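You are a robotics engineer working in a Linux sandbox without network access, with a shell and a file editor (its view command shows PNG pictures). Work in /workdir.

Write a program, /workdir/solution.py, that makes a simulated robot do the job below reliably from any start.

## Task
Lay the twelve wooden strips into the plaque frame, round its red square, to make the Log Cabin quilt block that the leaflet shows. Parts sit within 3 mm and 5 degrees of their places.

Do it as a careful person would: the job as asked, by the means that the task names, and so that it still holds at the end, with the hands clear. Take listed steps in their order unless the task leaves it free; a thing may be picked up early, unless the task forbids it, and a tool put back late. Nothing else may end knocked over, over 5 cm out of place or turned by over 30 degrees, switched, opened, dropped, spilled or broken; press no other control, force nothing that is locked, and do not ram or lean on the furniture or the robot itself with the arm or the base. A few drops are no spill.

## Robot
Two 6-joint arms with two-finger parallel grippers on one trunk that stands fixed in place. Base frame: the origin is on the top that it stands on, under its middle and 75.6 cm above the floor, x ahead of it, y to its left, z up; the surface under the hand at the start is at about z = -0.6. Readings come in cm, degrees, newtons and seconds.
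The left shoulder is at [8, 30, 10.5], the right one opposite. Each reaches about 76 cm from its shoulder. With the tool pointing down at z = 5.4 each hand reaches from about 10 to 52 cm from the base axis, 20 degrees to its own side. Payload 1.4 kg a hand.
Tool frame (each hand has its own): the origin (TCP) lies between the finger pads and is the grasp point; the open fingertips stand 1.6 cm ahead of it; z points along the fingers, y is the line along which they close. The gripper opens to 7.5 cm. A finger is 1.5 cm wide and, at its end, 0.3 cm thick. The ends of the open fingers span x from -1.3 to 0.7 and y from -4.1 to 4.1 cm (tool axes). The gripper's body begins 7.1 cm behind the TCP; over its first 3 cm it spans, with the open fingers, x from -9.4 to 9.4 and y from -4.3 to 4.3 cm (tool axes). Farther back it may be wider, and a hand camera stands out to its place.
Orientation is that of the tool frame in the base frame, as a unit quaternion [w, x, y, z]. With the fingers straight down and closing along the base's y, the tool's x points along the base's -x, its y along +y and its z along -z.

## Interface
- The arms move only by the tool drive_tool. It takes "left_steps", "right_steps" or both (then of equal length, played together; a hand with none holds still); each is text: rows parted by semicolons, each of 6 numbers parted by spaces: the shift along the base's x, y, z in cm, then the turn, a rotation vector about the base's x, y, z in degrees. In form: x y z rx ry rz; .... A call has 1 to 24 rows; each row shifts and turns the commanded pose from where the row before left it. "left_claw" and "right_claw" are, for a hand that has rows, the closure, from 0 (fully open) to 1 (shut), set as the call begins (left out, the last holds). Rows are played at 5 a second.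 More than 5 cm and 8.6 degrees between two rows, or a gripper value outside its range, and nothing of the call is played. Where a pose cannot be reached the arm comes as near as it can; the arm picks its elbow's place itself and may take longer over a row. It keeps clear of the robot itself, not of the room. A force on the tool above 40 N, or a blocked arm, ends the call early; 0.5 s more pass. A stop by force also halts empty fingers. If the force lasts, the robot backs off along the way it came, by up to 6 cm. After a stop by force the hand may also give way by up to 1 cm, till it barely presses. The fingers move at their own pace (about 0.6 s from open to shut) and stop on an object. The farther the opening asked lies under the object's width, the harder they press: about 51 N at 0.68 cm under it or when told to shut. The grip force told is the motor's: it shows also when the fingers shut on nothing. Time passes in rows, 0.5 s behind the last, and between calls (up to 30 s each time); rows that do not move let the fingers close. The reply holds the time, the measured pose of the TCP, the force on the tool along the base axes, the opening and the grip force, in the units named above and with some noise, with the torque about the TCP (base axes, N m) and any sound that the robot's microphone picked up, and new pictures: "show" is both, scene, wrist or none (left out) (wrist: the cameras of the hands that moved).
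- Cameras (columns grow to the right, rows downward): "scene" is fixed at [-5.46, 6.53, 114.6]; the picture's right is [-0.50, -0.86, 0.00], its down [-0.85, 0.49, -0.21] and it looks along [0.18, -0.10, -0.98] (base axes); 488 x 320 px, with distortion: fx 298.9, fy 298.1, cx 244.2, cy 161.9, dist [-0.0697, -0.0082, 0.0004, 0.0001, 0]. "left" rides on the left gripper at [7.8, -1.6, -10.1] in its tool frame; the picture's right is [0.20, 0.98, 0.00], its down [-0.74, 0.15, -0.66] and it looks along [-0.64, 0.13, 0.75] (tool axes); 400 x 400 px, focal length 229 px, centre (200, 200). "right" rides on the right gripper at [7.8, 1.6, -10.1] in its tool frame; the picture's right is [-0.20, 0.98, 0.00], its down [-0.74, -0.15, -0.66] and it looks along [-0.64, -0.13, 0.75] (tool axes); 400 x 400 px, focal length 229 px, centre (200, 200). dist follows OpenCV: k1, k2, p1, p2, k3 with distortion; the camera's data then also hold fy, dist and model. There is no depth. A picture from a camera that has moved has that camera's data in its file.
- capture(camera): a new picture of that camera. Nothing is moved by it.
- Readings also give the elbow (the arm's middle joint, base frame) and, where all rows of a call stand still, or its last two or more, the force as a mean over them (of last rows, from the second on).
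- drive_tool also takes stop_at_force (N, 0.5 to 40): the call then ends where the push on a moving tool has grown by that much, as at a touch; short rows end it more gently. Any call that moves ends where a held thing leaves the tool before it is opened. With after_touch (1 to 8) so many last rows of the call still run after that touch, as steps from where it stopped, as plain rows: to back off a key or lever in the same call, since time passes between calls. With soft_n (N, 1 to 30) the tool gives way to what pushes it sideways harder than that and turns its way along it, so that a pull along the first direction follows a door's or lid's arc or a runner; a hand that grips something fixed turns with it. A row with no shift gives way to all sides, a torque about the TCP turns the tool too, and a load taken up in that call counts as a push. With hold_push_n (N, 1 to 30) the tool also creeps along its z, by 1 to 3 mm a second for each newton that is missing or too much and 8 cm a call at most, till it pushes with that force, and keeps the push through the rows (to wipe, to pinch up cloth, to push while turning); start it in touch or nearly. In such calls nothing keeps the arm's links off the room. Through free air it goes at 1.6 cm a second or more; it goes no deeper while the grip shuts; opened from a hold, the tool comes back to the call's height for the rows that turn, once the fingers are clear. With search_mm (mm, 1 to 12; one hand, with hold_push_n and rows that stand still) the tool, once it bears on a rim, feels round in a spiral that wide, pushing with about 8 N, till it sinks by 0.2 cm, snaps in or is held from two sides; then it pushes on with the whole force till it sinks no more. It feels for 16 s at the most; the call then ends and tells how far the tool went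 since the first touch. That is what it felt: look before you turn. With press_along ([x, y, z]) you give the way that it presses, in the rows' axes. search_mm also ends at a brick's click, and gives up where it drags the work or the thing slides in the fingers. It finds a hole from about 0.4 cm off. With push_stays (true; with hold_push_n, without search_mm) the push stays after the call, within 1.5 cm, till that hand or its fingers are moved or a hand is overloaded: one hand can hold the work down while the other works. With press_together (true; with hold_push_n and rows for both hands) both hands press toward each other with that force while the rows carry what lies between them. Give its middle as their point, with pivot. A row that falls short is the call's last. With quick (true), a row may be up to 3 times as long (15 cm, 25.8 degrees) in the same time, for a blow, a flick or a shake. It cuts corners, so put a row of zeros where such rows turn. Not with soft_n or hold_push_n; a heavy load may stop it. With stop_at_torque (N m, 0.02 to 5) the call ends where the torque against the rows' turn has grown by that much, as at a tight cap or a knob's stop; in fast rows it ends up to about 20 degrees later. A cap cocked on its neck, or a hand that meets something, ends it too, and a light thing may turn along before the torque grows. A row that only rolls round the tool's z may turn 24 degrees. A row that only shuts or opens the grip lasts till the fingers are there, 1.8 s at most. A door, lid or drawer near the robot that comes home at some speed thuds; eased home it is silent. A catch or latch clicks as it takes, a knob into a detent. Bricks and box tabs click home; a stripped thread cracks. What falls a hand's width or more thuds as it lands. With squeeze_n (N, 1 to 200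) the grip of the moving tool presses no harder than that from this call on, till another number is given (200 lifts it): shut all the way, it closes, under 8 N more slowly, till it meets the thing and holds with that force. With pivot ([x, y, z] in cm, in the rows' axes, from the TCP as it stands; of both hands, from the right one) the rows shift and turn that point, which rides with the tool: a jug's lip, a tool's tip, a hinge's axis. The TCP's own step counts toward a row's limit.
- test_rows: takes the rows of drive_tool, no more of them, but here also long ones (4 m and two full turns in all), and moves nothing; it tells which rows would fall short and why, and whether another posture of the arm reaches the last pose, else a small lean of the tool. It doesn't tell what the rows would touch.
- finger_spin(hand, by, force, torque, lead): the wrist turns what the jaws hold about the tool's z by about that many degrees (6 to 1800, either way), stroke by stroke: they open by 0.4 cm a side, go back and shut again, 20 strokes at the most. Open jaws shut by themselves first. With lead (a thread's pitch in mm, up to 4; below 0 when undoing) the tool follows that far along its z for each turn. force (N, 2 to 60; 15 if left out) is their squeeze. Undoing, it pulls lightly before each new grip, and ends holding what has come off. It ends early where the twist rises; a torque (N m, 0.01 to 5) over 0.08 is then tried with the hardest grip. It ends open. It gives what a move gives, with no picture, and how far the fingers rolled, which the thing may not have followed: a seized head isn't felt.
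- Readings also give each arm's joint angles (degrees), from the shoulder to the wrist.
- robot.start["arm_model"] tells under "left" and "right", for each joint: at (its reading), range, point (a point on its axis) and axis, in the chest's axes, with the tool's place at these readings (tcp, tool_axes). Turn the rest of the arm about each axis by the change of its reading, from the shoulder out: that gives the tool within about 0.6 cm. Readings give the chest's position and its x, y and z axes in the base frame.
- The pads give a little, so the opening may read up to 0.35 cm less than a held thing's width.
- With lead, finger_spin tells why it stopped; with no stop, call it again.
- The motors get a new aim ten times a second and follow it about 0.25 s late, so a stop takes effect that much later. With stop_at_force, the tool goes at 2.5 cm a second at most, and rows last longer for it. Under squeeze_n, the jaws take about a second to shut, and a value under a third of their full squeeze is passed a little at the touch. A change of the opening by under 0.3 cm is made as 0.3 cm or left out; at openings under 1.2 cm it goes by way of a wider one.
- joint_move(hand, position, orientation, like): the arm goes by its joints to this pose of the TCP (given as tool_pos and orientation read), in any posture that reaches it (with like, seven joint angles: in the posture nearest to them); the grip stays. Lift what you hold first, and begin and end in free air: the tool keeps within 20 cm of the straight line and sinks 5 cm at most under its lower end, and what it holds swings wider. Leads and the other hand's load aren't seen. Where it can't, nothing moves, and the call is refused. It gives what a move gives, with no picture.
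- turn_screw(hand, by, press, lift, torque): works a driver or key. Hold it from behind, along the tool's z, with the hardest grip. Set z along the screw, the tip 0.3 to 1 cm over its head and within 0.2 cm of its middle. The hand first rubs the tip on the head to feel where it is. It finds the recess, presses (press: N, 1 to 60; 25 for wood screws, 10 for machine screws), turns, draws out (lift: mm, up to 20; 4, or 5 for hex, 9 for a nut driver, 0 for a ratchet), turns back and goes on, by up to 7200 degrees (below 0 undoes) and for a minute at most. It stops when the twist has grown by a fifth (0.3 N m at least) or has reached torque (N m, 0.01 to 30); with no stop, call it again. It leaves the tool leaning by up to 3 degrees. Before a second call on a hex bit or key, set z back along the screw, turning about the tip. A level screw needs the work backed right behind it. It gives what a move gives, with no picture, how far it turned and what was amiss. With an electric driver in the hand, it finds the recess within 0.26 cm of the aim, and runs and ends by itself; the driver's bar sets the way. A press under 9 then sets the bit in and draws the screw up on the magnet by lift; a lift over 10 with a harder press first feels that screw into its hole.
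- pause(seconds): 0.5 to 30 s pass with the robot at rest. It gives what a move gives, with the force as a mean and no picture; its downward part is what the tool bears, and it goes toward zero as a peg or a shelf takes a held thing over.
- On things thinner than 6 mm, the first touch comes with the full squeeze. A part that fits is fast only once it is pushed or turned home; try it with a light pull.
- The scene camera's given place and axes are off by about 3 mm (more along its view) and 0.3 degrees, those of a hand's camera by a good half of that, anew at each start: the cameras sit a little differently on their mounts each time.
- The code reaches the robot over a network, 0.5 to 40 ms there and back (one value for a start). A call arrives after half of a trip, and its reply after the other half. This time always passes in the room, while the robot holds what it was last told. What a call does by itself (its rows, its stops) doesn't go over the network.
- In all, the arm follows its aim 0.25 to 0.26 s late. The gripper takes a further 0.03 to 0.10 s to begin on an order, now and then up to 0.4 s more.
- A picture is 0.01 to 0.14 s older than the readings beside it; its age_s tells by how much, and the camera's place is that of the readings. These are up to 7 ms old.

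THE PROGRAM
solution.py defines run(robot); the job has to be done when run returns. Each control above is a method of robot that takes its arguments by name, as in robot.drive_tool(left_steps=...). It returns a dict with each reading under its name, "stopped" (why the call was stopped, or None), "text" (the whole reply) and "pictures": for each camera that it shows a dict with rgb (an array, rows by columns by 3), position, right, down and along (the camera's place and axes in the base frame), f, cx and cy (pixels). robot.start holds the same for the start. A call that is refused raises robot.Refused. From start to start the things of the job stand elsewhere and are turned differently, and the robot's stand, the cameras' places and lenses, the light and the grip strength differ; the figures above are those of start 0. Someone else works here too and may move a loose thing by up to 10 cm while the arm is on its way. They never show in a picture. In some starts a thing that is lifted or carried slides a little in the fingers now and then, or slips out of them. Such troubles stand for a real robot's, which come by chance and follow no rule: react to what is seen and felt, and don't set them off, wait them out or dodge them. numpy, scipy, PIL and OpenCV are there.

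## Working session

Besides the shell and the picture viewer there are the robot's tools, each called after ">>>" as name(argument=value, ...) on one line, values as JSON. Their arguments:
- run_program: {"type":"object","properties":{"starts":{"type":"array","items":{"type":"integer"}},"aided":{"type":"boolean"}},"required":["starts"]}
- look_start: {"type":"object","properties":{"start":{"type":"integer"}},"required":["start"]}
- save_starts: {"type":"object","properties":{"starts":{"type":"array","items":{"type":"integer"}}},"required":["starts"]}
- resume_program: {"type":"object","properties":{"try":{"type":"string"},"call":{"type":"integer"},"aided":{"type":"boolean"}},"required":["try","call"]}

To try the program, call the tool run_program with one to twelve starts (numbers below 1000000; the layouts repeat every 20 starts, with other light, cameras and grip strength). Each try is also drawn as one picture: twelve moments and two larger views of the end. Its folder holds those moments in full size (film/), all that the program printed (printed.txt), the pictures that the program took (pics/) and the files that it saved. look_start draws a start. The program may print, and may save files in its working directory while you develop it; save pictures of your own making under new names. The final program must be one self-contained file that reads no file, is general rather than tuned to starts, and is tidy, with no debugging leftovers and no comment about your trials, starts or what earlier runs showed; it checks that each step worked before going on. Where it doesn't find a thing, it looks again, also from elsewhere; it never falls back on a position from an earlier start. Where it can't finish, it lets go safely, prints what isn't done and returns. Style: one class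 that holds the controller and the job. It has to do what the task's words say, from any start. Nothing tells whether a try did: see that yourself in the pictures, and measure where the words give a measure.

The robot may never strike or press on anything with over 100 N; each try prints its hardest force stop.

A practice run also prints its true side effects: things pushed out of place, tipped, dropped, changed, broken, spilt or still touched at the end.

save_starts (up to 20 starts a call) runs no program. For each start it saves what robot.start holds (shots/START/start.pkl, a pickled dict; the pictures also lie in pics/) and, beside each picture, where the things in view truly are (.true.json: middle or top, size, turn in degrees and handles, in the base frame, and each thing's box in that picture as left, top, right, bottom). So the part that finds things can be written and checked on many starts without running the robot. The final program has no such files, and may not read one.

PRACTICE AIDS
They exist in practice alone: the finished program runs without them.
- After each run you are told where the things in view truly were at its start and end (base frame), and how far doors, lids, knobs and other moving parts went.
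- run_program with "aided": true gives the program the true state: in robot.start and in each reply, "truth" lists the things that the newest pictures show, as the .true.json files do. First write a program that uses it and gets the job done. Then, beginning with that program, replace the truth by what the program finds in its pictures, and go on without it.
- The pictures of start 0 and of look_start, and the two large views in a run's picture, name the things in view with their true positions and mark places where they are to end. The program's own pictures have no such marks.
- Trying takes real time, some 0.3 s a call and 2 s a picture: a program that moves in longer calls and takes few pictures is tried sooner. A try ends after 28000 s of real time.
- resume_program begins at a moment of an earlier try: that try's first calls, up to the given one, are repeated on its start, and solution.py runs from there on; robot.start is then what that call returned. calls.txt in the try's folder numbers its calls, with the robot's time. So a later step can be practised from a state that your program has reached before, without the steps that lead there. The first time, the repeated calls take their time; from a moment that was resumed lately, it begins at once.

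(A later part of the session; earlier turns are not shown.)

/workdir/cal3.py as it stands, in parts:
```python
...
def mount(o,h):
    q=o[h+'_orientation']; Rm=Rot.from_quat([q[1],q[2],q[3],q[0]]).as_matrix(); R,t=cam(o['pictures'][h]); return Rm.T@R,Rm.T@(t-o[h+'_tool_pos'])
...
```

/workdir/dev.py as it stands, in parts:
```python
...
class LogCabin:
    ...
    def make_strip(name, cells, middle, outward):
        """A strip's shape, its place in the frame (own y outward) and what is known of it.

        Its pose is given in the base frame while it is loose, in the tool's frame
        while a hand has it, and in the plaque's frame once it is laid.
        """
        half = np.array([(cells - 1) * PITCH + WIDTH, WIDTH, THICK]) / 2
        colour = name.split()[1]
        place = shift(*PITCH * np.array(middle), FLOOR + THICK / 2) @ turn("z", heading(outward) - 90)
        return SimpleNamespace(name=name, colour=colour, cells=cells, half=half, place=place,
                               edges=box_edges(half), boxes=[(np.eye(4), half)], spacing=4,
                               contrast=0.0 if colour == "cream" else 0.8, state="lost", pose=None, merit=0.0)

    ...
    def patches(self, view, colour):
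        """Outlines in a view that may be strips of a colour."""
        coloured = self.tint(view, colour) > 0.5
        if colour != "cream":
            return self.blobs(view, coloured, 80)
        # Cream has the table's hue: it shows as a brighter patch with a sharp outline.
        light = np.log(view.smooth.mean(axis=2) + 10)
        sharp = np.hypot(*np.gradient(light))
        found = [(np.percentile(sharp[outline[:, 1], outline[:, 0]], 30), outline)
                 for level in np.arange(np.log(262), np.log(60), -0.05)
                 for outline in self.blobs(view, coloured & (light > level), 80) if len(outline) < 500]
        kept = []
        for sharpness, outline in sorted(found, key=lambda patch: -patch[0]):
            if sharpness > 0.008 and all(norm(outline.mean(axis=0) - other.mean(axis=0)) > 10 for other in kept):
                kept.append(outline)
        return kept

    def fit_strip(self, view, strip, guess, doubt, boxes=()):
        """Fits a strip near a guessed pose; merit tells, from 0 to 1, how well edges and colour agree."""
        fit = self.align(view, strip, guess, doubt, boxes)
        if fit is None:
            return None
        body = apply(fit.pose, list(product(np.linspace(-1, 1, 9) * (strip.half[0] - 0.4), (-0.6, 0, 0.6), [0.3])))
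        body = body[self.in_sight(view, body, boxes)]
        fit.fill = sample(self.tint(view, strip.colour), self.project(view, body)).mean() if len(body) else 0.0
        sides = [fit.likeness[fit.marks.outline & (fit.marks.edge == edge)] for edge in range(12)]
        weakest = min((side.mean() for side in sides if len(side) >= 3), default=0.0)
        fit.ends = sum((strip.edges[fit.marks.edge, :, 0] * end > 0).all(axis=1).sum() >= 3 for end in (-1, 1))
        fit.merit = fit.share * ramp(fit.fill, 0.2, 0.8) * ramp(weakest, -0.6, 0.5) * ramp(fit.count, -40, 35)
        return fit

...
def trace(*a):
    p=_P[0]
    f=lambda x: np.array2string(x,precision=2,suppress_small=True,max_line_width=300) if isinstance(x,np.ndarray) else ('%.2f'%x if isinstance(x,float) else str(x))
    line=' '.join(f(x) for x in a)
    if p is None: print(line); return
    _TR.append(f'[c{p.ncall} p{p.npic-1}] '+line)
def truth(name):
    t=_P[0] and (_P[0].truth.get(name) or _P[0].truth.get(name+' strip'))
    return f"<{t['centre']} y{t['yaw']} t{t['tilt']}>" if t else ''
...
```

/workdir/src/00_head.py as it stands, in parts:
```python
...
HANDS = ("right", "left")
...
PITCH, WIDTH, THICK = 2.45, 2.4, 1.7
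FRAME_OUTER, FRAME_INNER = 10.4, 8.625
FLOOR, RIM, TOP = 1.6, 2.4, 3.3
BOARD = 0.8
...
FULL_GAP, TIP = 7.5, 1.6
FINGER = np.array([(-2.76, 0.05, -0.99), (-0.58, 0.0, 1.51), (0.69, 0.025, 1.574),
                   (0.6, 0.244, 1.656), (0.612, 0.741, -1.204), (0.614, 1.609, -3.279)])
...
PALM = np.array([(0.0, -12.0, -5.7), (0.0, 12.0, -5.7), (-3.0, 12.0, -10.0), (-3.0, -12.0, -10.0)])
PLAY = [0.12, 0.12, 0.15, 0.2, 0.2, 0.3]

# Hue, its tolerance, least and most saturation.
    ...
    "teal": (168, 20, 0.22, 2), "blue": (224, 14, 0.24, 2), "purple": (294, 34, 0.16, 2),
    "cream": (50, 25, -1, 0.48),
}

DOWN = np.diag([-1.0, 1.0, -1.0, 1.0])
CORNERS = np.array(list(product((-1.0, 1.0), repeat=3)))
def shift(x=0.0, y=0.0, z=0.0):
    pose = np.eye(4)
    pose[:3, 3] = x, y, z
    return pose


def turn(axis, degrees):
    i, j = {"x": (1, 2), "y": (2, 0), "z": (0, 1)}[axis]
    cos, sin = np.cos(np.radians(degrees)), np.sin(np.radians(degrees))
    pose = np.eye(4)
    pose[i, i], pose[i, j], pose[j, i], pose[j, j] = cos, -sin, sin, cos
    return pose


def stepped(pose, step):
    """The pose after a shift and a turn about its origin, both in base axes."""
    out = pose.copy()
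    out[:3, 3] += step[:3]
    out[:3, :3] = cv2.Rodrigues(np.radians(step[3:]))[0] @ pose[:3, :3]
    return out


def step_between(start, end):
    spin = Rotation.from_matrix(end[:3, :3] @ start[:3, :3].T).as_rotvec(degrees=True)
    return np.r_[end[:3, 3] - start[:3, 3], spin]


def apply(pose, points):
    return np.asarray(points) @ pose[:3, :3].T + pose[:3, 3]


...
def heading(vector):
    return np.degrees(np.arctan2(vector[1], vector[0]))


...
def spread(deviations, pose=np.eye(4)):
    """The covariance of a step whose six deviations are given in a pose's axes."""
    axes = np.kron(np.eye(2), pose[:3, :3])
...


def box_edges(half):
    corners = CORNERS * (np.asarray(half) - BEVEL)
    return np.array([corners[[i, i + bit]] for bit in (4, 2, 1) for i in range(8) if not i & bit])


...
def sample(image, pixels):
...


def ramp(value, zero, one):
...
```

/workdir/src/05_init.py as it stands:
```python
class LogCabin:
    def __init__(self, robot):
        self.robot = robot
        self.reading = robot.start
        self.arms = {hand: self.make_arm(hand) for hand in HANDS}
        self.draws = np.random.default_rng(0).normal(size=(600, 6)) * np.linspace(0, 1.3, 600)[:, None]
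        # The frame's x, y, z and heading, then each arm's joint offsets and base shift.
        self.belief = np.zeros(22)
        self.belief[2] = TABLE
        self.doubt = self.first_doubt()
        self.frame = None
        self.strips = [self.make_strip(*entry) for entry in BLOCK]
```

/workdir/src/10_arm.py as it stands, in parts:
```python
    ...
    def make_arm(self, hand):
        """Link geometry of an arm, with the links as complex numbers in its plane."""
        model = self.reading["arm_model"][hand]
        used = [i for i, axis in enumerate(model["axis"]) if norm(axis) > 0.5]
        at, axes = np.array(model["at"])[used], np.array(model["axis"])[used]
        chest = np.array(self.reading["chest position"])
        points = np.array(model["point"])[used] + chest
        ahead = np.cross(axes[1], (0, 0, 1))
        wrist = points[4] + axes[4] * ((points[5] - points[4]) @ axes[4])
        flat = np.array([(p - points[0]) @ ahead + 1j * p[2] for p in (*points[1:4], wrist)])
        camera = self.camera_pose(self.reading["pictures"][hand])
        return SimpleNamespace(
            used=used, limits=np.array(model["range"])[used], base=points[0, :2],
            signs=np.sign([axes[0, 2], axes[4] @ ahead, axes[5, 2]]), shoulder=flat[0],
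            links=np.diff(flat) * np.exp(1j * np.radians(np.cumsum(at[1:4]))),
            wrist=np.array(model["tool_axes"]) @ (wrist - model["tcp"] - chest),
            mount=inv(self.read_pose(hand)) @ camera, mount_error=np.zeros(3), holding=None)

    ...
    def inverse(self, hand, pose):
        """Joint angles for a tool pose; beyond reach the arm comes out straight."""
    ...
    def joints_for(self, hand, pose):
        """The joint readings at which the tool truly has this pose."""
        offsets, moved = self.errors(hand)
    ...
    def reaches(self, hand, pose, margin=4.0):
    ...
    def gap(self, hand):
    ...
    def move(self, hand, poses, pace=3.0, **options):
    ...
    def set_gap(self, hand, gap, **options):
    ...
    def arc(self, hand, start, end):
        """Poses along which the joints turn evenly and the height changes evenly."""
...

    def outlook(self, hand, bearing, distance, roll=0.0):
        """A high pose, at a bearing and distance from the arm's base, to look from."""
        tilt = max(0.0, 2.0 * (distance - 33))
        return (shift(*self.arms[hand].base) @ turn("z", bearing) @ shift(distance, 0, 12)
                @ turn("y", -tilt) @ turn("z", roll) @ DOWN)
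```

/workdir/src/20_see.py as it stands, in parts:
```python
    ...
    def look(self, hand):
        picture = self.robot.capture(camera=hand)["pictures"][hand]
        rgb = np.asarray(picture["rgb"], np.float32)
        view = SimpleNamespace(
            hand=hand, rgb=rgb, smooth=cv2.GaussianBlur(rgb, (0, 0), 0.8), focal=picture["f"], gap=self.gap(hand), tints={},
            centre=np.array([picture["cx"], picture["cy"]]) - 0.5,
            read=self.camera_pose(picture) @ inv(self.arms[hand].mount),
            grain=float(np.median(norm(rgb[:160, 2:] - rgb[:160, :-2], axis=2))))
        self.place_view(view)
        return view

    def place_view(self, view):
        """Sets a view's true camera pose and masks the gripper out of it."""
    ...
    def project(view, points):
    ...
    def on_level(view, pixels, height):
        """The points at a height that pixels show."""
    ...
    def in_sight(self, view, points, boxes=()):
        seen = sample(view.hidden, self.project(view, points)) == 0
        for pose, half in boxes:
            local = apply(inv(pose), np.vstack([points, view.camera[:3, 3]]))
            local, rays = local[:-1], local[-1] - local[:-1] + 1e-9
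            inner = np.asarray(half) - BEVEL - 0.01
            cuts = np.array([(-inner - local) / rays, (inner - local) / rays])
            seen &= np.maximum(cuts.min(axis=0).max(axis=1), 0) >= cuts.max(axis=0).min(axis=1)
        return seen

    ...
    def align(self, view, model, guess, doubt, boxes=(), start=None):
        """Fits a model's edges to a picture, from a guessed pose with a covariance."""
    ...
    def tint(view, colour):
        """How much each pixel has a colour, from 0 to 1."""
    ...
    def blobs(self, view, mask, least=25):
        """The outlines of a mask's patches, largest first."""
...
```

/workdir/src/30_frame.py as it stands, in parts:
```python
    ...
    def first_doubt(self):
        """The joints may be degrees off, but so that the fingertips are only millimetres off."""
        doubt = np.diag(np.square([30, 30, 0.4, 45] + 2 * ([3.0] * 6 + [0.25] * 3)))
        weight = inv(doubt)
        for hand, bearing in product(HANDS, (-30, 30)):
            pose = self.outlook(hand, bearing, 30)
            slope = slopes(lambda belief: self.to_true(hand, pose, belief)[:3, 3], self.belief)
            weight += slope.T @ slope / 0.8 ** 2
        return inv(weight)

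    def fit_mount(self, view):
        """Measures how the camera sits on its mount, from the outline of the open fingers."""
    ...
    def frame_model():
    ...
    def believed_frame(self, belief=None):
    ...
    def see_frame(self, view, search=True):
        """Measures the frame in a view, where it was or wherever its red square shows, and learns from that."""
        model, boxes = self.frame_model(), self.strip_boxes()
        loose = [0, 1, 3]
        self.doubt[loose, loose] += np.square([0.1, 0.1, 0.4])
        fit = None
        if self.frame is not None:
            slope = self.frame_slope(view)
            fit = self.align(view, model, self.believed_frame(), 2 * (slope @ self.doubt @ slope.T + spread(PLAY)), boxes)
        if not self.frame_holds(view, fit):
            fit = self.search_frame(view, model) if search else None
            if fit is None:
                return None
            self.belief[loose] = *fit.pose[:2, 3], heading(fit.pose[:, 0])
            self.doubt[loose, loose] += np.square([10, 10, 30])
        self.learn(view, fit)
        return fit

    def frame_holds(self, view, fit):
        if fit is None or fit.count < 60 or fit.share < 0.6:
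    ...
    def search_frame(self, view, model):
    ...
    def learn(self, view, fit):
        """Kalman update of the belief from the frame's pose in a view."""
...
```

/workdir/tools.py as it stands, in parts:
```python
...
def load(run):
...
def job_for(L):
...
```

View /workdir/v/a.png

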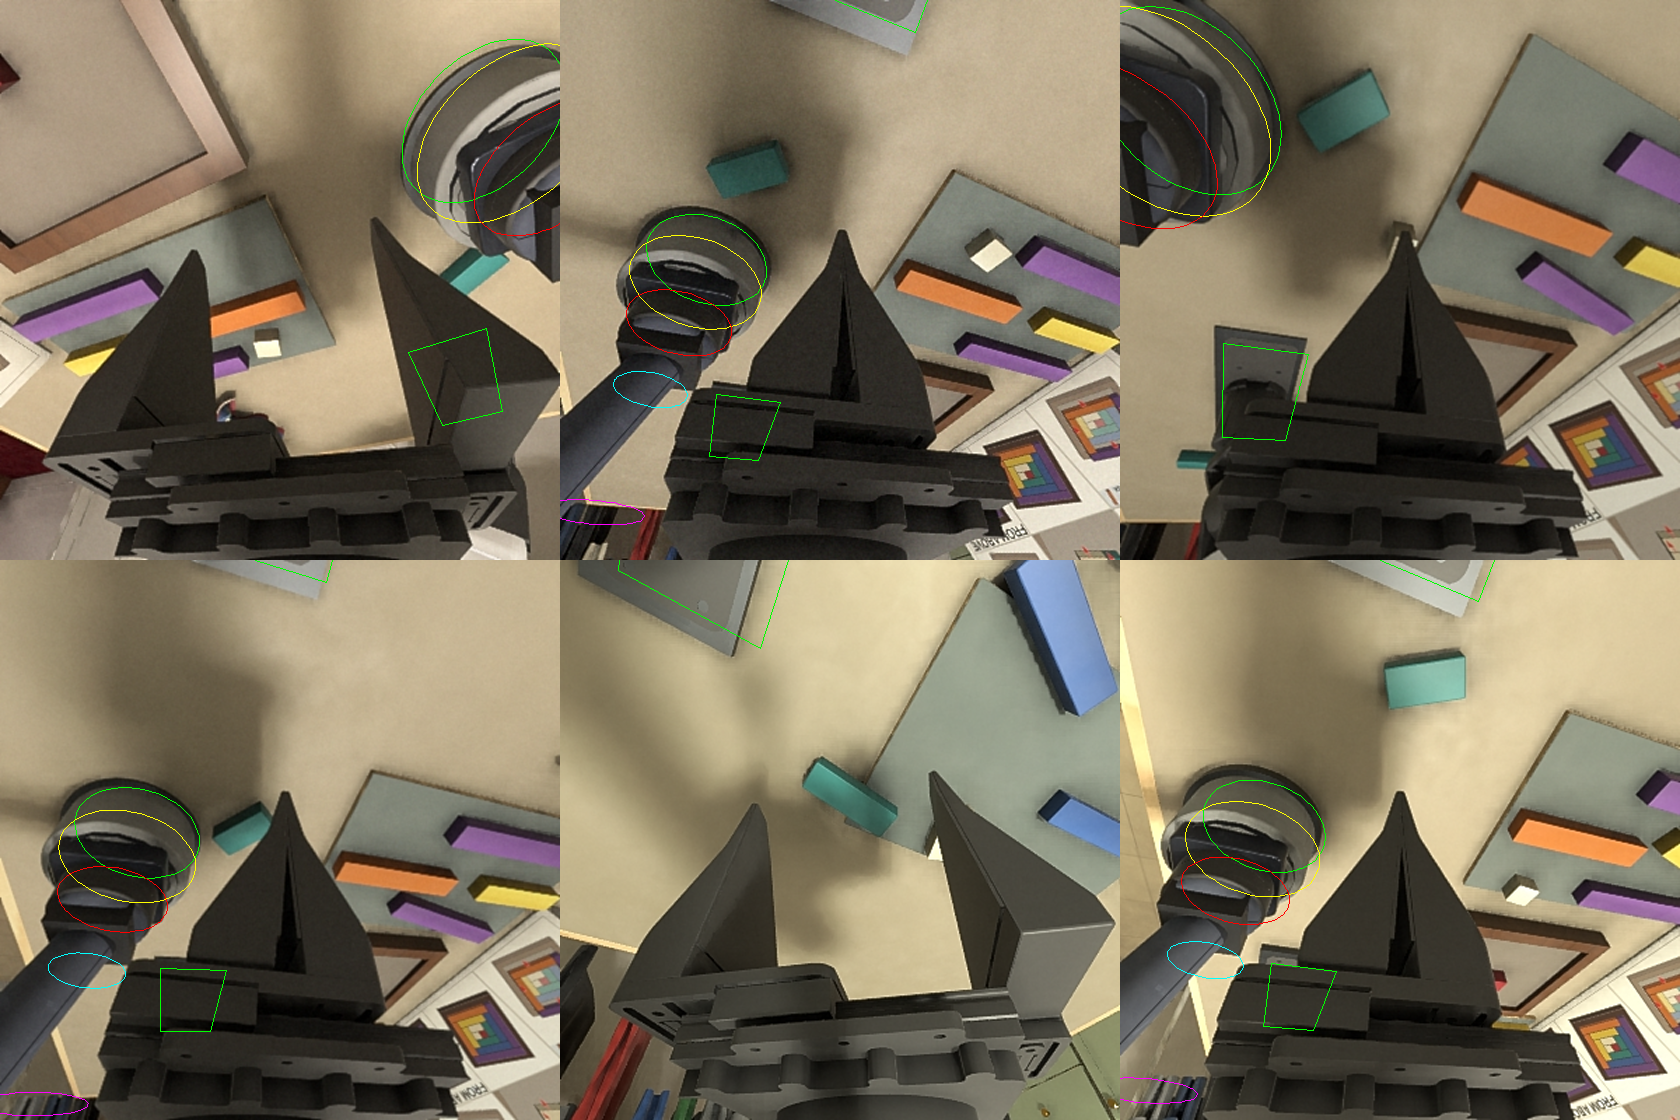

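```bash
cd /workdir && cp src/90_job.py survey_job.txt && python3 - <<'E'
p='src/00_head.py'; s=open(p).read()
s=s.replace('''    "cream": (50, 25, -1, 0.48),
''','''    "cream": (50, 25, -1, 0.48), "board": (153, 75, -1, 0.25),
''')
s=s.replace('''PLAY = [0.12, 0.12, 0.15, 0.2, 0.2, 0.3]
''','''PLAY = [0.12, 0.12, 0.15, 0.2, 0.2, 0.3]  # how far a calibrated tool strays from its readings
BITE = 0.6  # how far the fingertips reach down a strip's sides
CRUISE = 8.2  # the tool's height over the table on its way

# The robot's mast and the feet of its arms, as balls: x, y, z, radius.
TRUNK = np.array([(-0.3, 0, 0.5, 5.8), (-0.3, 0, 8, 3.8)] + [(-0.3, 0, z, 2.2) for z in range(12, 31, 3)]
                 + [(6, y, z, 5.0) for y in (-30, 30) for z in (2, 7)])

# Points of the table that each hand looks at: first for the frame, then for the strips.
FRAME_SIGHTS = [(30, -16), (22, -18), (36, -10), (36, -26), (26, -4), (22, -34)]
SIGHTS = {"right": [(44, -36), (32, -38), (41, -51), (27, -53), (20, -40), (12, -48), (0, -50), (13, -6)],
          "left": [(43, 12), (40, 0), (30, 12), (27, 0), (19, 14), (14, 2), (6, 13)]}

# The cells of the map of bare places, one a centimetre.
GRID = np.stack(np.meshgrid(np.arange(4.0, 44), np.arange(-56.0, 26), indexing="ij"), axis=2)
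''')
s=s.replace('''def box_edges(half):''','''def raised(pose, height):
    return shift(z=height) @ pose


def box_distance(points, pose, half):
    """How far points lie outside a box; below zero inside it."""
    beyond = abs(apply(inv(pose), points)) - half
    return norm(np.maximum(beyond, 0), axis=-1) + np.minimum(beyond.max(axis=-1), 0)


def box_edges(half):''')
open(p,'w').write(s)

p='src/05_init.py'; s=open(p).read()
s=s.replace('''        self.strips =''','''        self.ground = np.zeros(GRID.shape[:2] + (3,))
        self.strips =''')
open(p,'w').write(s)

p='src/10_arm.py'; s=open(p).read()
s=s.replace('holding=None)','resting=False)')
s=s[:s.index('    def outlook')]+'''    def outlook(self, hand, point, roll=0.0):
        """A high pose to look at a point from; it leans back from the far side, where the leaflet stands."""
        base = self.arms[hand].base
        way = np.array(point[:2]) - base
        tilt = np.clip(2 * (max(norm(way), point[0]) - 33), 0, 30)
        distance = np.clip(norm(way) - 12 * np.tan(np.radians(tilt)), 17, 44)
        distance = min(distance, (41 - base[0]) * norm(way) / max(way[0], 1))
        return (shift(*base) @ turn("z", heading(way)) @ shift(distance, 0, 12)
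                @ turn("y", -tilt) @ turn("z", roll) @ DOWN)

    def rest_pose(self, hand):
        x, y = self.arms[hand].base
        return self.outlook(hand, (x + 22, y))

    def room(self, pose, strip=None):
        """How far the gripper, with a strip in it, keeps from the trunk."""
        boxes = [(shift(z=-12), (9.4, 4.3, 5)), (shift(-1, 0, -3), (2, 3.5, 4))]
        boxes += [(strip.pose, strip.half)] if strip else []
        return min((box_distance(TRUNK[:, :3], pose @ place, half) - TRUNK[:, 3]).min() for place, half in boxes)

    def held(self, hand):
        return next((strip for strip in self.strips if strip.state == hand), None)

    def route(self, hand, goal):
        """Poses that lead up, across clear of the trunk, and down to a goal."""
        start, end = (raised(pose, max(0, self.belief[2] + CRUISE - pose[2, 3])) for pose in (self.tool(hand), goal))
        rest = self.rest_pose(hand)
        rest[2, 3] = end[2, 3]
        ways = [self.arc(hand, start, end), self.arc(hand, start, rest) + self.arc(hand, rest, end)]
        rooms = [min(2.0, *(self.room(pose, self.held(hand)) for pose in way)) for way in ways]
        return [start, *ways[int(rooms[1] > rooms[0] + 0.3)], goal]

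    def travel(self, hand, goal, **options):
        """Takes a hand to a pose, with the other one out of the way."""
        for other in HANDS:
            if other != hand:
                self.rest(other)
        self.arms[hand].resting = False
        return self.move(hand, self.route(hand, goal), **options)

    def rest(self, hand):
        if not self.arms[hand].resting:
            self.arms[hand].resting = self.move(hand, self.route(hand, self.rest_pose(hand)))

    def settle(self, hand, goal, within=0.1):
        """Moves to a pose nearby, and again while the soft joints leave the tool off it."""
        for _ in range(5):
            miss = step_between(self.tool(hand), goal)
            if abs(miss[:3]).max() < within and norm(miss[3:]) < 5 * within:
                break
            if not self.move(hand, [goal], pace=0.8):
                return False
            trace("  settle", miss, "->", step_between(self.tool(hand), goal))
        return True

'''
open(p,'w').write(s)

p='src/20_see.py'; s=open(p).read()
s=s.replace('''        self.place_view(view)
        return view
''','''        view.light = np.log(view.smooth.mean(axis=2) + 10)
        view.sharp = np.hypot(*np.gradient(view.light))
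        self.place_view(view)
        return view
''',1)
s=s.replace('''        seen = sample(view.hidden, self.project(view, points)) == 0
''','''        seen = sample(view.hidden, self.project(view, points)) == 0
        seen &= (points - view.camera[:3, 3]) @ view.camera[:3, 2] > 1
''')
open(p,'w').write(s)

p='src/30_frame.py'; s=open(p).read()
s=s.replace('''        for hand, bearing in product(HANDS, (-30, 30)):
            pose = self.outlook(hand, bearing, 30)''','''        for hand, aside in product(HANDS, (-15, 15)):
            pose = self.outlook(hand, self.arms[hand].base + (26, aside))''')
s=s.replace('''        self.learn(view, fit)
        return fit
''','''        self.learn(view, fit)
        trace("frame", view.hand, fit.share, fit.count, self.belief[:4], step_between(self.believed_frame(), self.frame), truth("plaque frame"))
        return fit
''')
s=s.replace('''            self.belief[loose] = *fit.pose''','''            fit.pose = fit.pose @ turn("z", -90 * round((heading(fit.pose[:, 0]) - self.belief[3]) / 90))
            self.belief[loose] = *fit.pose''')
s=s.replace("fit = self.search_frame(view, model) if search else None","fit = self.search_frame(view, model) if search else None")
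s+='''    def find_frame(self):
        """Looks for the frame with the right hand, first where it was."""
        for point in ([] if self.frame is None else [self.belief[:2]]) + FRAME_SIGHTS:
            for roll in (-25, 25):
                self.travel("right", self.outlook("right", point, roll), gap=0)
                if self.see_frame(self.look("right")):
                    return True
        return False

    def calibrate(self):
        """Measures the cameras' mounts by the fingers, and the joints' offsets by the frame."""
        for hand in HANDS:
            for aside in (0, -12, 12, -24):
                self.travel(hand, self.outlook(hand, self.arms[hand].base + (18, aside)), gap=FULL_GAP)
                if self.fit_mount(self.look(hand)):
                    break
        if not self.find_frame():
            return False
        for hand, offset, roll in (("right", (-6, -1), 0), ("right", (3, -6), 70), ("right", (-3, 3), -70),
                                   ("right", (6, 4), -20), ("left", (0, 12), -25), ("left", (-8, 18), 20)):
            self.travel(hand, self.outlook(hand, self.belief[:2] + offset, roll), gap=0)
            self.see_frame(self.look(hand))
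        return True

'''
open(p,'w').write(s)
E
cat > src/40_strips.py <<'E'
    # ------------------------------------------------------ finding strips

    @staticmethod
    def make_strip(name, cells, middle, outward):
        """A strip's shape, its place in the frame (own y outward) and what is known of it.

        Its state is "lost", "loose" (pose in the base frame), the hand that has it
        (pose in the tool's frame) or "laid" (pose in the plaque's frame).
        """
        half = np.array([(cells - 1) * PITCH + WIDTH, WIDTH, THICK]) / 2
        colour = name.split()[1]
        place = shift(*PITCH * np.array(middle), FLOOR + THICK / 2) @ turn("z", heading(outward) - 90)
        twins = [turn("z", twist) @ turn("x", roll) for twist in range(0, 360, 180 if cells > 1 else 90) for roll in (0, 180)]
        return SimpleNamespace(name=name, colour=colour, cells=cells, half=half, place=place, twins=twins,
                               ring=np.dot(middle, outward), edges=box_edges(half), boxes=[(np.eye(4), half)],
                               spacing=4, contrast=0.0 if colour == "cream" else 0.8,
                               state="lost", pose=None, clues=[])

    def pose_of(self, strip):
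        if strip.state in HANDS:
            return self.tool(strip.state) @ strip.pose
        return self.frame @ strip.pose if strip.state == "laid" else strip.pose

    def lose(self, strip):
        """Notes that a strip is not where it was thought to be."""
        strip.pose, strip.state = self.pose_of(strip), "lost"
        strip.clues = [clue for clue in strip.clues if norm(clue.pose[:3, 3] - strip.pose[:3, 3]) > 3]
        trace("LOST", strip.name, strip.pose[:3, 3], truth(strip.name))

    def strip_boxes(self, but=None):
        return [(self.pose_of(strip), strip.half) for strip in self.strips if strip.state != "lost" and strip is not but]

    def boxes(self, but=None):
        """The known strips and the parts of the frame."""
        return self.strip_boxes(but) + [(self.frame @ place, half) for place, half in self.frame_model().boxes]

    def patches(self, view, colour):
        """Outlines in a view that may be strips of a colour."""
        coloured = self.tint(view, colour) > 0.5
        if colour != "cream":
            return self.blobs(view, coloured, 80)
        # Cream has the table's hue: it shows as a brighter patch with a sharp outline.
        found = [(np.percentile(view.sharp[outline[:, 1], outline[:, 0]], 30), outline)
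                 for level in np.arange(np.log(262), np.log(60), -0.05)
                 for outline in self.blobs(view, coloured & (view.light > level), 80) if len(outline) < 500]
        kept = []
        for sharpness, outline in sorted(found, key=lambda patch: -patch[0]):
            if sharpness > 0.008 and all(norm(outline.mean(axis=0) - other.mean(axis=0)) > 10 for other in kept):
                kept.append(outline)
        return kept

    def fit_strip(self, view, strip, guess, doubt, boxes=()):
        """Fits a strip near a guessed pose; merit tells, from 0 to 1, how well edges and colour agree."""
        fit = self.align(view, strip, guess, doubt, boxes)
        if fit is None:
            return SimpleNamespace(strip=strip, pose=guess, merit=0.0, share=0.0, count=0, ends=0)
        body = apply(fit.pose, list(product(np.linspace(-1, 1, 9) * (strip.half[0] - 0.4), (-0.6, 0, 0.6), [0])))
        body = body + (0, 0, 0.7)
        body = body[self.in_sight(view, body, boxes)]
        fill = sample(self.tint(view, strip.colour), self.project(view, body)).mean() if len(body) else 0.0
        sides = [fit.likeness[fit.marks.outline & (fit.marks.edge == edge)] for edge in range(12)]
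        weakest = min((side.mean() for side in sides if len(side) >= 3), default=0.0)
        lowest = apply(fit.pose, CORNERS * strip.half)[:, 2].min() - self.belief[2]
        fit.strip = strip
        fit.ends = sum((strip.edges[fit.marks.edge, :, 0] * end > 0).all(axis=1).sum() >= 3 for end in (-1, 1))
        fit.merit = (fit.share * ramp(fill, 0.2, 0.8) * ramp(weakest, -0.6, 0.5)
                     * ramp(fit.count, -40, 35) * ramp(lowest, -3, -0.8))
        return fit

    def levelled(self, view, fit, boxes=()):
        """The fit of a strip as lying level, unless it shows clearly better as it leans."""
        axes = fit.pose[:3, :3]
        up = abs(axes[2]).argmax()
        spin = np.cross(axes[:, up] * np.sign(axes[2, up]), (0, 0, 1))
        level = stepped(fit.pose, np.r_[0, 0, 0, np.degrees(np.arcsin(norm(spin))) * spin / (norm(spin) + 1e-9)])
        flat = self.fit_strip(view, fit.strip, level, spread([0.25, 0.25, 0.25, 0.5, 0.5, 2]), boxes)
        return flat if flat.merit > fit.merit - 0.06 else fit

    def sightings(self, view, strips):
        """Fits of these strips, wherever they lie in a view."""
        found = []
        taken = [(self.pose_of(strip), strip.half) for strip in self.strips if strip.state not in ("lost", "loose")]
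        for colour in sorted({strip.colour for strip in strips}):
            for outline, base in product(self.patches(view, colour), (BOARD / 2, FLOOR + 0.2, TOP)):
                points = self.on_level(view, outline, self.belief[2] + base + THICK)
                middle, sides, angle = cv2.minAreaRect(points[:, :2].astype(np.float32))
                angle += 90 * (sides[1] > sides[0])
                centre = shift(*middle, self.belief[2] + base + THICK / 2)
                ray = centre[:3, 3] - view.camera[:3, 3]
                on_frame = abs(apply(inv(self.frame), centre[:3, 3])[:2]).max() < FRAME_OUTER + 1
                if not 1.0 < min(sides) < 7 or norm(ray[:2]) > -1.3 * ray[2] or (base > BOARD and not on_frame):
                    continue
                fits = []
                for strip in self.strips:
                    if strip.colour != colour or not -2.5 < max(sides) - 2 * strip.half[0] < 3.5:
                        continue
                    for twist, roll in product({1: (0, 45, 90, 135), 2: (-15, 15)}.get(strip.cells, (0,)), (0, 90)):
                        level = centre @ turn("z", angle + twist)
                        doubt = spread([0.5, 0.5, 0.2, 12, 2 + 12 / strip.cells, 4 + 10 / strip.cells], level)
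                        doubt[:3, :3] += np.outer(ray, ray) * (0.6 / ray[2]) ** 2
                        fits.append(self.fit_strip(view, strip, level @ turn("x", roll), doubt, taken))
                        fits[-1].merit *= 0.9 if roll else 1
                if fits:
                    best = max(fits, key=lambda fit: fit.merit)
                    best.merit *= 1 if best.ends == 2 else 0.5
                    found.append(best)
        return found

    def note(self, view, strips):
        """Collects sightings as clues; a strip is found where one is good or several agree."""
        for fit in self.sightings(view, strips):
            if fit.merit > 0.3 and min(norm(fit.pose[:2, 3] - arm.base) for arm in self.arms.values()) < 56:
                fit.strip.clues.append(SimpleNamespace(pose=fit.pose, merit=fit.merit, weight=0.0))
        for strip in strips:
            for clue in strip.clues:
                agreeing = sum(other.merit > 0.5 and norm(other.pose[:3, 3] - clue.pose[:3, 3]) < 1.3
                               for other in strip.clues if other is not clue)
                clue.weight = clue.merit + 0.08 * min(agreeing, 2)
            strip.clues.sort(key=lambda clue: -clue.weight)
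            if strip.clues and strip.clues[0].weight > 0.82:
                strip.state, strip.pose = "loose", strip.clues[0].pose

    def map_ground(self, view):
        """Counts for each cell how often it shows as bare table, as bare board or as neither."""
        cells = np.insert(GRID, 2, self.belief[2] + BOARD / 2, axis=2).reshape(-1, 3)
        seen = self.in_sight(view, cells, self.boxes()) & (norm(cells - view.camera[:3, 3], axis=1) < 36)
        pixels = self.project(view, cells)
        table, board = (sample(self.tint(view, colour) * (view.sharp < 0.025), pixels) for colour in ("cream", "board"))
        votes = self.ground.reshape(-1, 3)
        votes[seen] = 0.7 * votes[seen] + np.c_[table, board, 0.7 * (1 - table - board)][seen]

    def scan(self, hand, point, strips, roll=0.0):
        self.travel(hand, self.outlook(hand, point, roll), gap=0)
        view = self.look(hand)
        self.note(view, strips)
        self.map_ground(view)

    def search(self, strip):
        """Looks for a strip round where it was or seemed to be, then everywhere."""
        hints = ([] if strip.pose is None else [strip.pose]) + [clue.pose for clue in strip.clues[:2]]
        near = [hint[:2, 3] + offset for offset in ((0, 4), (0, -4), (-8, 0), (8, 0)) for hint in hints]
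        for roll, points in ((0, near + sum(SIGHTS.values(), [])), (35, FRAME_SIGHTS + sum(SIGHTS.values(), []))):
            for point in points:
                hand = min(HANDS, key=lambda hand: norm(point - self.arms[hand].base))
                known = len(strip.clues)
                self.scan(hand, point, [strip], roll)
                if strip.state == "lost" and len(strip.clues) > known:
                    self.scan(hand, strip.clues[0].pose[:2, 3], [strip], -25)
                if strip.state == "loose":
                    trace("found", strip.name, strip.pose[:3, 3], truth(strip.name))
                    return True
        return False

    def track(self, view, strip):
        """Measures a loose strip afresh from close by."""
        boxes = self.boxes(but=strip)
        fit = self.fit_strip(view, strip, strip.pose, spread([0.5, 0.5, 0.3, 8, 1 + 8 / strip.cells, 4], strip.pose), boxes)
        if fit.merit < 0.8:
            others = [other for other in self.sightings(view, [strip]) if other.strip is strip and other.merit > 0.7]
            fit = max([fit] + others, key=lambda other: other.merit)
        free = fit
        fit = self.levelled(view, fit, boxes)
        trace("track", strip.name, free.merit, fit.merit, fit.count, fit.ends, step_between(strip.pose, fit.pose), fit.pose[:3, 3], np.degrees(np.arccos(abs(fit.pose[2, 2]))), truth(strip.name))
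        if fit.merit < 0.5:
            self.lose(strip)
            return False
        strip.pose = fit.pose
        return True

    def track_held(self, view, strip):
        """Measures how a strip sits between the fingers."""
        fits = []
        for size in (1, 4):
            doubt = spread([0.3 * size, 0.03, 0.12 * size, 2 * size, 2 * size, 0.4 * size], view.tool)
            fits.append(self.fit_strip(view, strip, view.tool @ strip.pose, doubt))
            if fits[-1].merit > 0.75:
                break
        fit = max(fits, key=lambda other: other.merit)
        trace("held", strip.name, fit.merit, fit.share, fit.count, step_between(strip.pose, inv(view.tool) @ fit.pose), (inv(view.tool) @ fit.pose)[:3, 3], self.gap(view.hand))
        if fit.merit > 0.3:
            strip.pose = inv(view.tool) @ fit.pose
        return fit.merit > 0.3

E
cat > src/50_carry.py <<'E'
    # ------------------------------------------- picking up and setting down

    def grips(self, strip):
        """Ways to take a strip by its upper part, as hand, tool pose and width; the best comes first."""
        pose = max((strip.pose @ twin for twin in strip.twins), key=lambda twin: max(twin[2, 1], twin[2, 2]))
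        half = strip.half
        if pose[2, 1] > pose[2, 2]:
            pose, half = pose @ turn("x", -90), half[[0, 2, 1]]
        boxes = [box for box in self.boxes(but=strip) if box_distance(pose[:3, 3], *box) < half[0] + 6]
        grips = []
        for quarter, pitch, lean, part in product(range(4), (0, 10, 20, 30, 40, -10, -20), (0, 12, -12), (0, 0.5, -0.5)):
            reach, width = half[quarter % 2] - WIDTH / 2, 2 * half[1 - quarter % 2]
            if width > 5 or (part and reach < 1):
                continue
            depth = BITE - 0.3 * abs(np.sin(np.radians(pitch)))
            tool = (pose @ turn("z", 90 * quarter) @ shift(part * reach - max(0, reach - 5.5), 0, half[2] - depth)
                    @ turn("x", lean) @ turn("y", -pitch) @ shift(z=TIP) @ DOWN)
            hands = [hand for hand in HANDS if self.reaches(hand, tool) and self.reaches(hand, raised(tool, 5), 2)]
            if not hands:
                continue
            fingers = apply(tool, np.vstack(self.fingers(FINGER, width)))
            free = min([2.0] + [box_distance(fingers, *box).min() for box in boxes])
            far_side = apply(tool, CORNERS * (9.4, 4.3, 0) - (0, 0, 7.1)) @ (1, 0, -0.5)
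            cost = (abs(pitch) / 10 + abs(lean) / 3 + 3 * abs(part) + 3 * (width > WIDTH) + 10 * max(0, 0.9 - free)
                    + 5 * max(0, 1.5 - self.room(tool)) + 1.5 * (pitch < 10 and far_side.max() > 40))
            for hand in hands:
                relay = hand == "left" or abs(pitch) > 20
                elsewhere = norm(step_between(self.tool(hand), tool)) > 8
                grips.append(SimpleNamespace(hand=hand, tool=tool, width=width, cost=cost + 2.5 * relay + 0.7 * elsewhere,
                                             opening=width + 2 * np.clip(free - 0.4, 0.3, 1.0)))
        return sorted(grips, key=lambda grip: grip.cost)

    def vantage(self, hand, strip, tool):
        """A pose over a grip from which the whole strip shows between the open fingers."""
        back = max(0, apply(inv(tool) @ self.pose_of(strip), CORNERS * strip.half)[:, 0].max() - 4)
        aside = 3 * np.sign(self.arms[hand].mount[1, 3])
        poses = [raised(tool, 5) @ shift(back * x, aside * y) for x, y in ((1, 1), (1, 0), (0.5, 0))]
        return next((pose for pose in poses if self.reaches(hand, pose) and self.room(pose) > 2), raised(tool, 5))

    def pick(self, strip):
        """Takes a loose strip, looking at it twice on the way down."""
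        looks, last = 0, None
        for _ in range(7):
            grip = next(iter(self.grips(strip)), None)
            if grip is None:
                return self.lose(strip)
            hand = grip.hand
            trace("grip", strip.name, hand, grip.cost, grip.opening, self.inverse(hand, grip.tool), self.room(grip.tool))
            change = step_between(last.tool, grip.tool) if last and last.hand == hand else np.full(6, 99)
            if norm(change[:3]) > 2.5 or norm(change[3:]) > 25:
                looks = 0
            elif norm(change[:3]) > 0.8:
                looks = 1
            if looks == 0:
                self.travel(hand, self.vantage(hand, strip, grip.tool), gap=FULL_GAP)
            elif looks == 1:
                self.move(hand, [raised(grip.tool, 2.2)], pace=1.5)
            else:
                return self.close_on(strip, grip)
            view = self.look(hand)
            if not self.track(view, strip):
                return None
            self.map_ground(view)
            looks, last = looks + 1, grip
        return None

    def close_on(self, strip, grip):
        hand = grip.hand
        self.move(hand, [raised(grip.tool, 1.4)], pace=0.4, gap=grip.opening)
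        if self.settle(hand, grip.tool, 0.15):
            self.set_gap(hand, 0)
            trace("closed", strip.name, self.gap(hand), step_between(grip.tool, self.tool(hand)), self.reading[hand + "_wrist_force"])
            if -0.45 < self.gap(hand) - grip.width < 0.5:
                held = inv(self.tool(hand)) @ strip.pose
                across = held[:3, abs(held[1, :3]).argmax()]
                squared = np.degrees(np.cross(across * np.sign(across[1]), (0, 1, 0)))
                strip.state, strip.pose, strip.clues = hand, stepped(held, np.r_[0, -held[1, 3], 0, squared]), []
            else:
                self.set_gap(hand, grip.opening)
        self.move(hand, [raised(self.tool(hand), 3)], pace=1.0)

    def still_held(self, strip):
        """Tells whether a strip is still between the fingers, and notes it as lost if not."""
        if self.gap(strip.state) < 1.0:
            self.lose(strip)
        return strip.state in HANDS

    def spots(self, strip):
        """Poses on bare, level ground with room round them for a strip; the best comes first."""
        cells = np.insert(GRID, 2, self.belief[2] + 1.4, axis=2)
        clear = np.min([box_distance(cells, *box) for box in self.boxes(but=strip)], axis=0) > 0.6
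        clear &= self.ground.max(axis=2) > 0.3
        spots = []
        for kind, height in enumerate((0.0, BOARD)):
            bare = np.pad((clear & (self.ground.argmax(axis=2) == kind))[1:-1, 1:-1], 1)
            room = cv2.distanceTransform(bare.astype(np.uint8), cv2.DIST_L2, 5)
            middles = GRID[room > 1.9]
            if not len(middles):
                continue
            far = norm(middles - self.arms["right"].base, axis=1)
            way = norm(middles - self.tool(strip.state)[:2, 3], axis=1) + norm(middles - self.frame[:2, 3], axis=1)
            for angle in range(0, 360, 15):
                line = np.outer(np.linspace(-1, 1, 7) * (strip.half[0] - WIDTH / 2), turn("z", angle)[:2, 0])
                least = sample(room, (middles[:, None] + line - GRID[0, 0])[..., ::-1]).min(axis=1)
                costs = 0.03 * way + 0.15 * np.maximum(0, far - 38) - np.minimum(least, 4.0)
                spots += [(cost, *middle, self.belief[2] + height, angle)
                          for cost, middle in zip(costs[least > 1.9], middles[least > 1.9])]
        return (shift(x, y, z) @ turn("z", angle) for _, x, y, z, angle in sorted(spots))

    def drop_off(self, strip):
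        """The tool pose at which a held strip comes to lie flat where the right hand can take it."""
        hand = strip.state
        held = min((strip.pose @ twin for twin in strip.twins), key=lambda twin: min(twin[2, 1], twin[2, 2]))
        # A strip that was taken on its side is let go well past its tipping point.
        rolls = (40, 140) if held[2, 1] < held[2, 2] else (0,)
        for spot, roll in ((spot, roll) for spot in self.spots(strip) for roll in rolls):
            pose = spot @ turn("x", roll)
            tool = raised(pose, abs(pose[2, :3]) @ strip.half) @ inv(held)
            if not (self.reaches(hand, tool) and self.reaches(hand, raised(tool, 5.5)) and self.room(tool, strip) > 2):
                continue
            for twist, pitch in product((0, 180), (0, 10, 20)):
                retake = spot @ turn("z", twist) @ shift(z=THICK - BITE) @ turn("y", -pitch) @ shift(z=TIP) @ DOWN
                if self.reaches("right", raised(retake, 5), 10) and self.room(retake) > 2.5:
                    return tool
        return None

    def set_down(self, strip):
        """Puts a held strip on a bare place, to be taken afresh by the right hand."""
        hand = strip.state
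        goal = self.drop_off(strip)
        for _ in range(4):
            if goal is None:
                return
            trace("set down", strip.name, goal[:3, 3], self.inverse(hand, goal))
            self.travel(hand, raised(goal, 3.5))
            if not self.still_held(strip):
                return
            view = self.look(hand)
            lying = goal @ strip.pose
            self.track_held(view, strip)
            self.map_ground(view)
            goal = lying @ inv(strip.pose)
            if self.reaches(hand, goal, 1):
                break
            goal = self.drop_off(strip)
        self.move(hand, [goal], pace=0.8)
        if self.still_held(strip):
            trace("let go", step_between(goal, self.tool(hand)), self.reading[hand + "_wrist_force"])
            strip.state, strip.pose = "loose", self.pose_of(strip)
            self.let_go(hand)

    def let_go(self, hand):
        self.set_gap(hand, self.gap(hand) + 1.2)
        self.move(hand, [self.tool(hand) @ shift(z=-2.5)], pace=0.8)

E
cat > src/60_lay.py <<'E'
    # --------------------------------------------------------------- laying

    def seat(self, strip, along, out, lift, dip=0.0):
        """The tool pose that holds a strip so far along, out from and over its place."""
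        return self.frame @ strip.place @ shift(along, out, lift) @ turn("y", dip) @ inv(strip.pose)

    def offset(self, strip):
        """The step from a strip's place to the strip, in the place's axes."""
        off = inv(self.frame @ strip.place) @ self.pose_of(strip)
        return step_between(np.eye(4), max((off @ twin for twin in strip.twins), key=np.trace))

    def bite(self, strip):
        """How far the fingertips reach below the top of a held strip."""
        tips = np.vstack(self.fingers(FINGER, self.gap(strip.state)))
        return THICK / 2 - apply(inv(strip.pose), tips)[:, 2].min()

    def watch(self, strip):
        """Measures the frame and the held strip in one picture."""
        if not self.still_held(strip):
            return False
        view = self.look("right")
        return self.track_held(view, strip) and self.see_frame(view) is not None

    def hover(self, strip):
        """Brings a held strip over its place; tells whether it is held well enough to be laid."""
        for _ in range(4):
            held, choices = strip.pose, []
            for twin in strip.twins:
                strip.pose = held @ twin
                poses = [self.seat(strip, 0, 1, lift) for lift in (0.5, 3)]
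                if poses[0][2, 2] < -0.88 and all(self.reaches("right", pose, 2) for pose in poses):
                    strain = abs(self.joints_for("right", poses[0])[5]) + 20 * max(0, 2 - self.room(poses[0]))
                    choices.append((strain, strip.pose))
            strip.pose = min(choices, key=lambda choice: choice[0], default=(0, held))[1]
            if not choices:
                return False
            goal = self.seat(strip, 0, 1, 3)
            self.travel("right", goal)
            if not self.watch(strip):
                if strip.state == "lost" or not self.find_frame() or not self.still_held(strip):
                    return False
            elif norm(step_between(self.tool("right"), self.seat(strip, 0, 1, 3)) * (1, 1, 1, 0.15, 0.15, 0.15)) < 1.5:
                trace("hover", strip.name, "bite", self.bite(strip), self.offset(strip))
                return self.bite(strip) < 1.05
        return False

    def lay(self, strip):
        """Slides a held strip sideways against the block and lets it down there.

        The fingers hold only its upper part, so they pass over its neighbours, and the
        slide closes the block's joints on that side.
        """
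        if not self.hover(strip):
            return False
        ends = abs(apply(strip.place, [(-strip.half[0], 0, 0), (strip.half[0], 0, 0)]) @ strip.place[:3, 0])
        at_rim = ends > FRAME_INNER - 1
        # An end that meets the rim keeps off it. Where both do, one is dipped and slid up to the rim.
        along, dip = (-0.5, 2.0) if at_rim.all() else (0.2 * (int(at_rim[0]) - int(at_rim[1])), 0.0)
        tight = (WIDTH - PITCH) * strip.ring
        lift = max(self.bite(strip), RIM - FLOOR if strip.ring == 3 else 0) + 0.3
        if not self.settle("right", self.seat(strip, along, 0.8, lift), 0.12):
            return False
        for _ in range(4):
            if not self.move("right", [self.seat(strip, along, tight - 0.1, lift)], pace=0.25) or not self.watch(strip):
                return False
            off = self.offset(strip)
            trace("slid", strip.name, off, self.reading["right_wrist_force"])
            if norm(off[:2] - (along, 0)) > 1.2 or abs(off[2] - lift) > 0.6:
                return False
            if off[1] + abs(np.radians(off[5])) * strip.half[0] < tight + 0.12 and abs(off[0] - along) < 0.15:
                break
        lift = self.bite(strip) + 0.1
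        self.move("right", [self.seat(strip, along, off[1], lift, dip)], pace=0.2)
        if dip:
            self.move("right", [self.seat(strip, 0.35, off[1], lift, dip)], pace=0.2)
        if not self.still_held(strip):
            return False
        trace("release", strip.name, self.offset(strip), self.reading["right_wrist_force"])
        strip.state, strip.pose, strip.grip = "laid", strip.place, inv(strip.pose)
        self.let_go("right")
        return True

    def track_laid(self, view, strip):
        """Measures a laid strip in a view of the frame; returns the fit."""
        boxes, pose = self.boxes(but=strip), self.pose_of(strip)
        off = self.offset(strip)
        level = self.frame @ strip.place @ shift(*off[:2]) @ turn("z", off[5])
        fit = self.fit_strip(view, strip, level, spread([0.3, 0.3, 0.02, 0.1, 0.1, 1 + 6 / strip.cells], level), boxes)
        free = self.fit_strip(view, strip, pose, spread([0.4, 0.4, 0.3, 10, 12 / strip.cells, 2 + 6 / strip.cells], pose), boxes)
        trace("laid", strip.name, fit.merit, fit.share, fit.count, fit.ends, step_between(np.eye(4), inv(self.frame @ strip.place) @ fit.pose), "free", free.merit, free.share, step_between(np.eye(4), inv(self.frame @ strip.place) @ free.pose), truth(strip.name))
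        top = apply(inv(self.frame) @ free.pose, CORNERS * strip.half)[:, 2].max()
        return free if free.share > fit.share + 0.08 and top > TOP + 0.4 else fit

    def inspect(self, strip):
        """Looks at a laid strip; tells whether it is there."""
        self.travel("right", self.vantage("right", strip, self.frame @ strip.place @ strip.grip), gap=FULL_GAP)
        view = self.look("right")
        if self.see_frame(view) is None:
            return self.find_frame() and self.inspect(strip)
        fit = self.track_laid(view, strip)
        if fit.merit < 0.3:
            self.lose(strip)
            return False
        strip.pose = inv(self.frame) @ fit.pose
        return True

    def fault(self, strip):
        """None if a laid strip sits well, else where to push it and which way, in its place's axes."""
        off = self.offset(strip)
        swing = np.radians(off[5]) * strip.half[0]
        high = apply(strip.pose, CORNERS * strip.half)[:, 2].max() > TOP + 0.35
        if not high and abs(off[0]) < 0.3 and off[1] + abs(swing) < 0.22:
            return None
        pitched = abs(np.radians(off[4])) * strip.half[0] > 0.2 and abs(off[3]) < 8
        if pitched or abs(off[0]) - 0.1 > off[1] + abs(swing):
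            end = -np.sign(off[4]) if pitched else np.sign(off[0])
            return np.array([end * strip.half[0], off[1], 0]), np.array([-end, 0, 0])
        along = np.clip(swing / 0.3, -1, 1) * (strip.half[0] - 1) * 0.6
        return np.array([along, WIDTH / 2 + (WIDTH - PITCH) * strip.ring - 0.1, 0]), np.array([0, -1, 0])

    def nudge(self, strip, point, way):
        """Pushes a laid strip with the back of the shut fingers till they are at a point."""
        place = self.frame @ strip.place
        corners = apply(inv(strip.place) @ strip.pose, CORNERS * strip.half)
        run_up = ((point - corners) @ way).max() + 0.6
        tips = point - 0.35 * way + (0, 0, RIM + 0.3 - FLOOR - THICK / 2)
        poses = [place @ shift(*tips) @ turn("z", heading(way) + twist) @ turn("y", -pitch) @ shift(z=TIP) @ DOWN
                 for pitch in (0, 15) for twist in (90, -90)]
        goal = next((pose for pose in poses if self.reaches("right", raised(pose, 3), 2) and self.room(pose) > 1), None)
        trace("NUDGE", strip.name, point, way, run_up, goal is not None)
        if goal is None:
            return
        start = shift(*-run_up * place[:3, :3] @ way) @ goal
        if self.travel("right", raised(start, 2.5), gap=0) and self.settle("right", start, 0.15):
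            self.move("right", [goal], pace=0.25)
            self.move("right", [goal], pace=0.25)
        self.move("right", [start, raised(start, 2.5)], pace=1.0)

    def tidy(self, strip):
        """Checks a laid strip and pushes it home if need be; one that lies far off becomes loose again."""
        for _ in range(6):
            if not self.inspect(strip):
                return False
            fault, off = self.fault(strip), self.offset(strip)
            if fault is None:
                return True
            if norm(off[:2]) > 2 or off[2] > 1.2 or abs(off[3:]).max() > 30:
                break
            self.nudge(strip, *fault)
        strip.state, strip.pose = "loose", self.pose_of(strip)
        return False

E
cat > src/90_job.py <<'E'
    # -------------------------------------------------------------- the job

    def install(self, strip):
        """Takes the next step with a strip, whatever state it is in, till it sits in its place."""
        for _ in range(30):
            trace("STEP", strip.name, strip.state)
            if strip.state == "lost":
                if not self.search(strip):
                    return False
            elif strip.state == "loose":
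                self.pick(strip)
            elif strip.state == "laid":
                if self.tidy(strip):
                    return True
            elif self.still_held(strip) and not (strip.state == "right" and self.lay(strip)):
                if strip.state in HANDS and self.still_held(strip):
                    self.set_down(strip)
        return False

    def work(self):
        if not self.calibrate():
            print("Not done: the frame was not found.")
            return
        for hand in HANDS[::-1]:
            for point in SIGHTS[hand]:
                self.scan(hand, point, self.strips)
        for strip in self.strips:
            trace("survey", strip.name, strip.state, strip.clues and strip.clues[0].weight, strip.clues and strip.clues[0].pose[:3, 3], truth(strip.name))
        for strip in self.strips[:LIMIT]:
            if not self.install(strip):
                print("Not done:", strip.name)
                break
        for hand in HANDS:
            self.rest(hand)

LIMIT = 4
def run(robot):
    LogCabin(robot).work()
E
python3 mk.py dbg && python3 - <<'E'
from tools import *; from dev import *
j=job_for(load('005_start0'))
for h in HANDS:
    for p in SIGHTS[h]+(FRAME_SIGHTS if h=='right' else []):
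        print(h,p,[(j.reaches(h,j.outlook(h,p,r)),round(j.room(j.outlook(h,p,r)),1).item()) for r in(0,-25,35)],j.outlook(h,p)[:3,3])
E
```

```text
right (44, -36) [(True, 18.6), (True, 17.7), (True, 18.0)] [ 39.21 -35.24  12.  ]
right (32, -38) [(True, 16.5), (True, 15.7), (True, 15.9)] [ 32. -38.  12.]
right (41, -51) [(True, 22.9), (True, 22.0), (True, 22.2)] [ 38.05 -49.23  12.  ]
right (27, -53) [(True, 19.8), (True, 19.0), (True, 19.2)] [ 27. -53.  12.]
right (20, -40) [(True, 9.3), (True, 8.8), (True, 9.0)] [ 20. -40.  12.]
right (12, -48) [(True, 10.4), (True, 9.8), (True, 10.0)] [ 12. -48.  12.]
right (0, -50) [(True, 11.6), (True, 11.0), (True, 11.2)] [ -0. -50.  12.]
right (13, -6) [(True, 7.6), (True, 7.5), (True, 4.2)] [13. -6. 12.]
right (30, -16) [(True, 17.0), (True, 16.2), (True, 16.4)] [ 30. -16.  12.]
right (22, -18) [(True, 11.0), (True, 10.4), (True, 10.6)] [ 22. -18.  12.]
right (36, -10) [(True, 22.0), (True, 21.1), (True, 21.4)] [ 34.94 -10.71  12.  ]
right (36, -26) [(True, 16.9), (True, 16.0), (True, 16.3)] [ 34.75 -26.17  12.  ]
right (26, -4) [(True, 17.1), (True, 14.4), (True, 19.3)] [26. -4. 12.]
right (22, -34) [(True, 9.2), (True, 8.7), (True, 8.9)] [ 22.51 -34.13  12.  ]
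left (43, 12) [(True, 21.9), (True, 20.9), (True, 21.2)] [39.07 13.91 12.  ]
left (40, 0) [(True, 21.9), (True, 22.9), (True, 19.8)] [35.87  3.65 12.  ]
left (30, 12) [(True, 18.8), (True, 18.0), (True, 18.3)] [30. 12. 12.]
left (27, 0) [(True, 16.1), (True, 18.9), (True, 12.9)] [26.13  1.25 12.  ]
left (19, 14) [(True, 11.4), (True, 10.8), (True, 11.0)] [19. 14. 12.]
left (14, 2) [(True, 7.5), (True, 7.0), (True, 4.1)] [14.  2. 12.]
left (6, 13) [(True, 1.9), (True, 2.8), (True, 6.1)] [ 6. 13. 12.]
```

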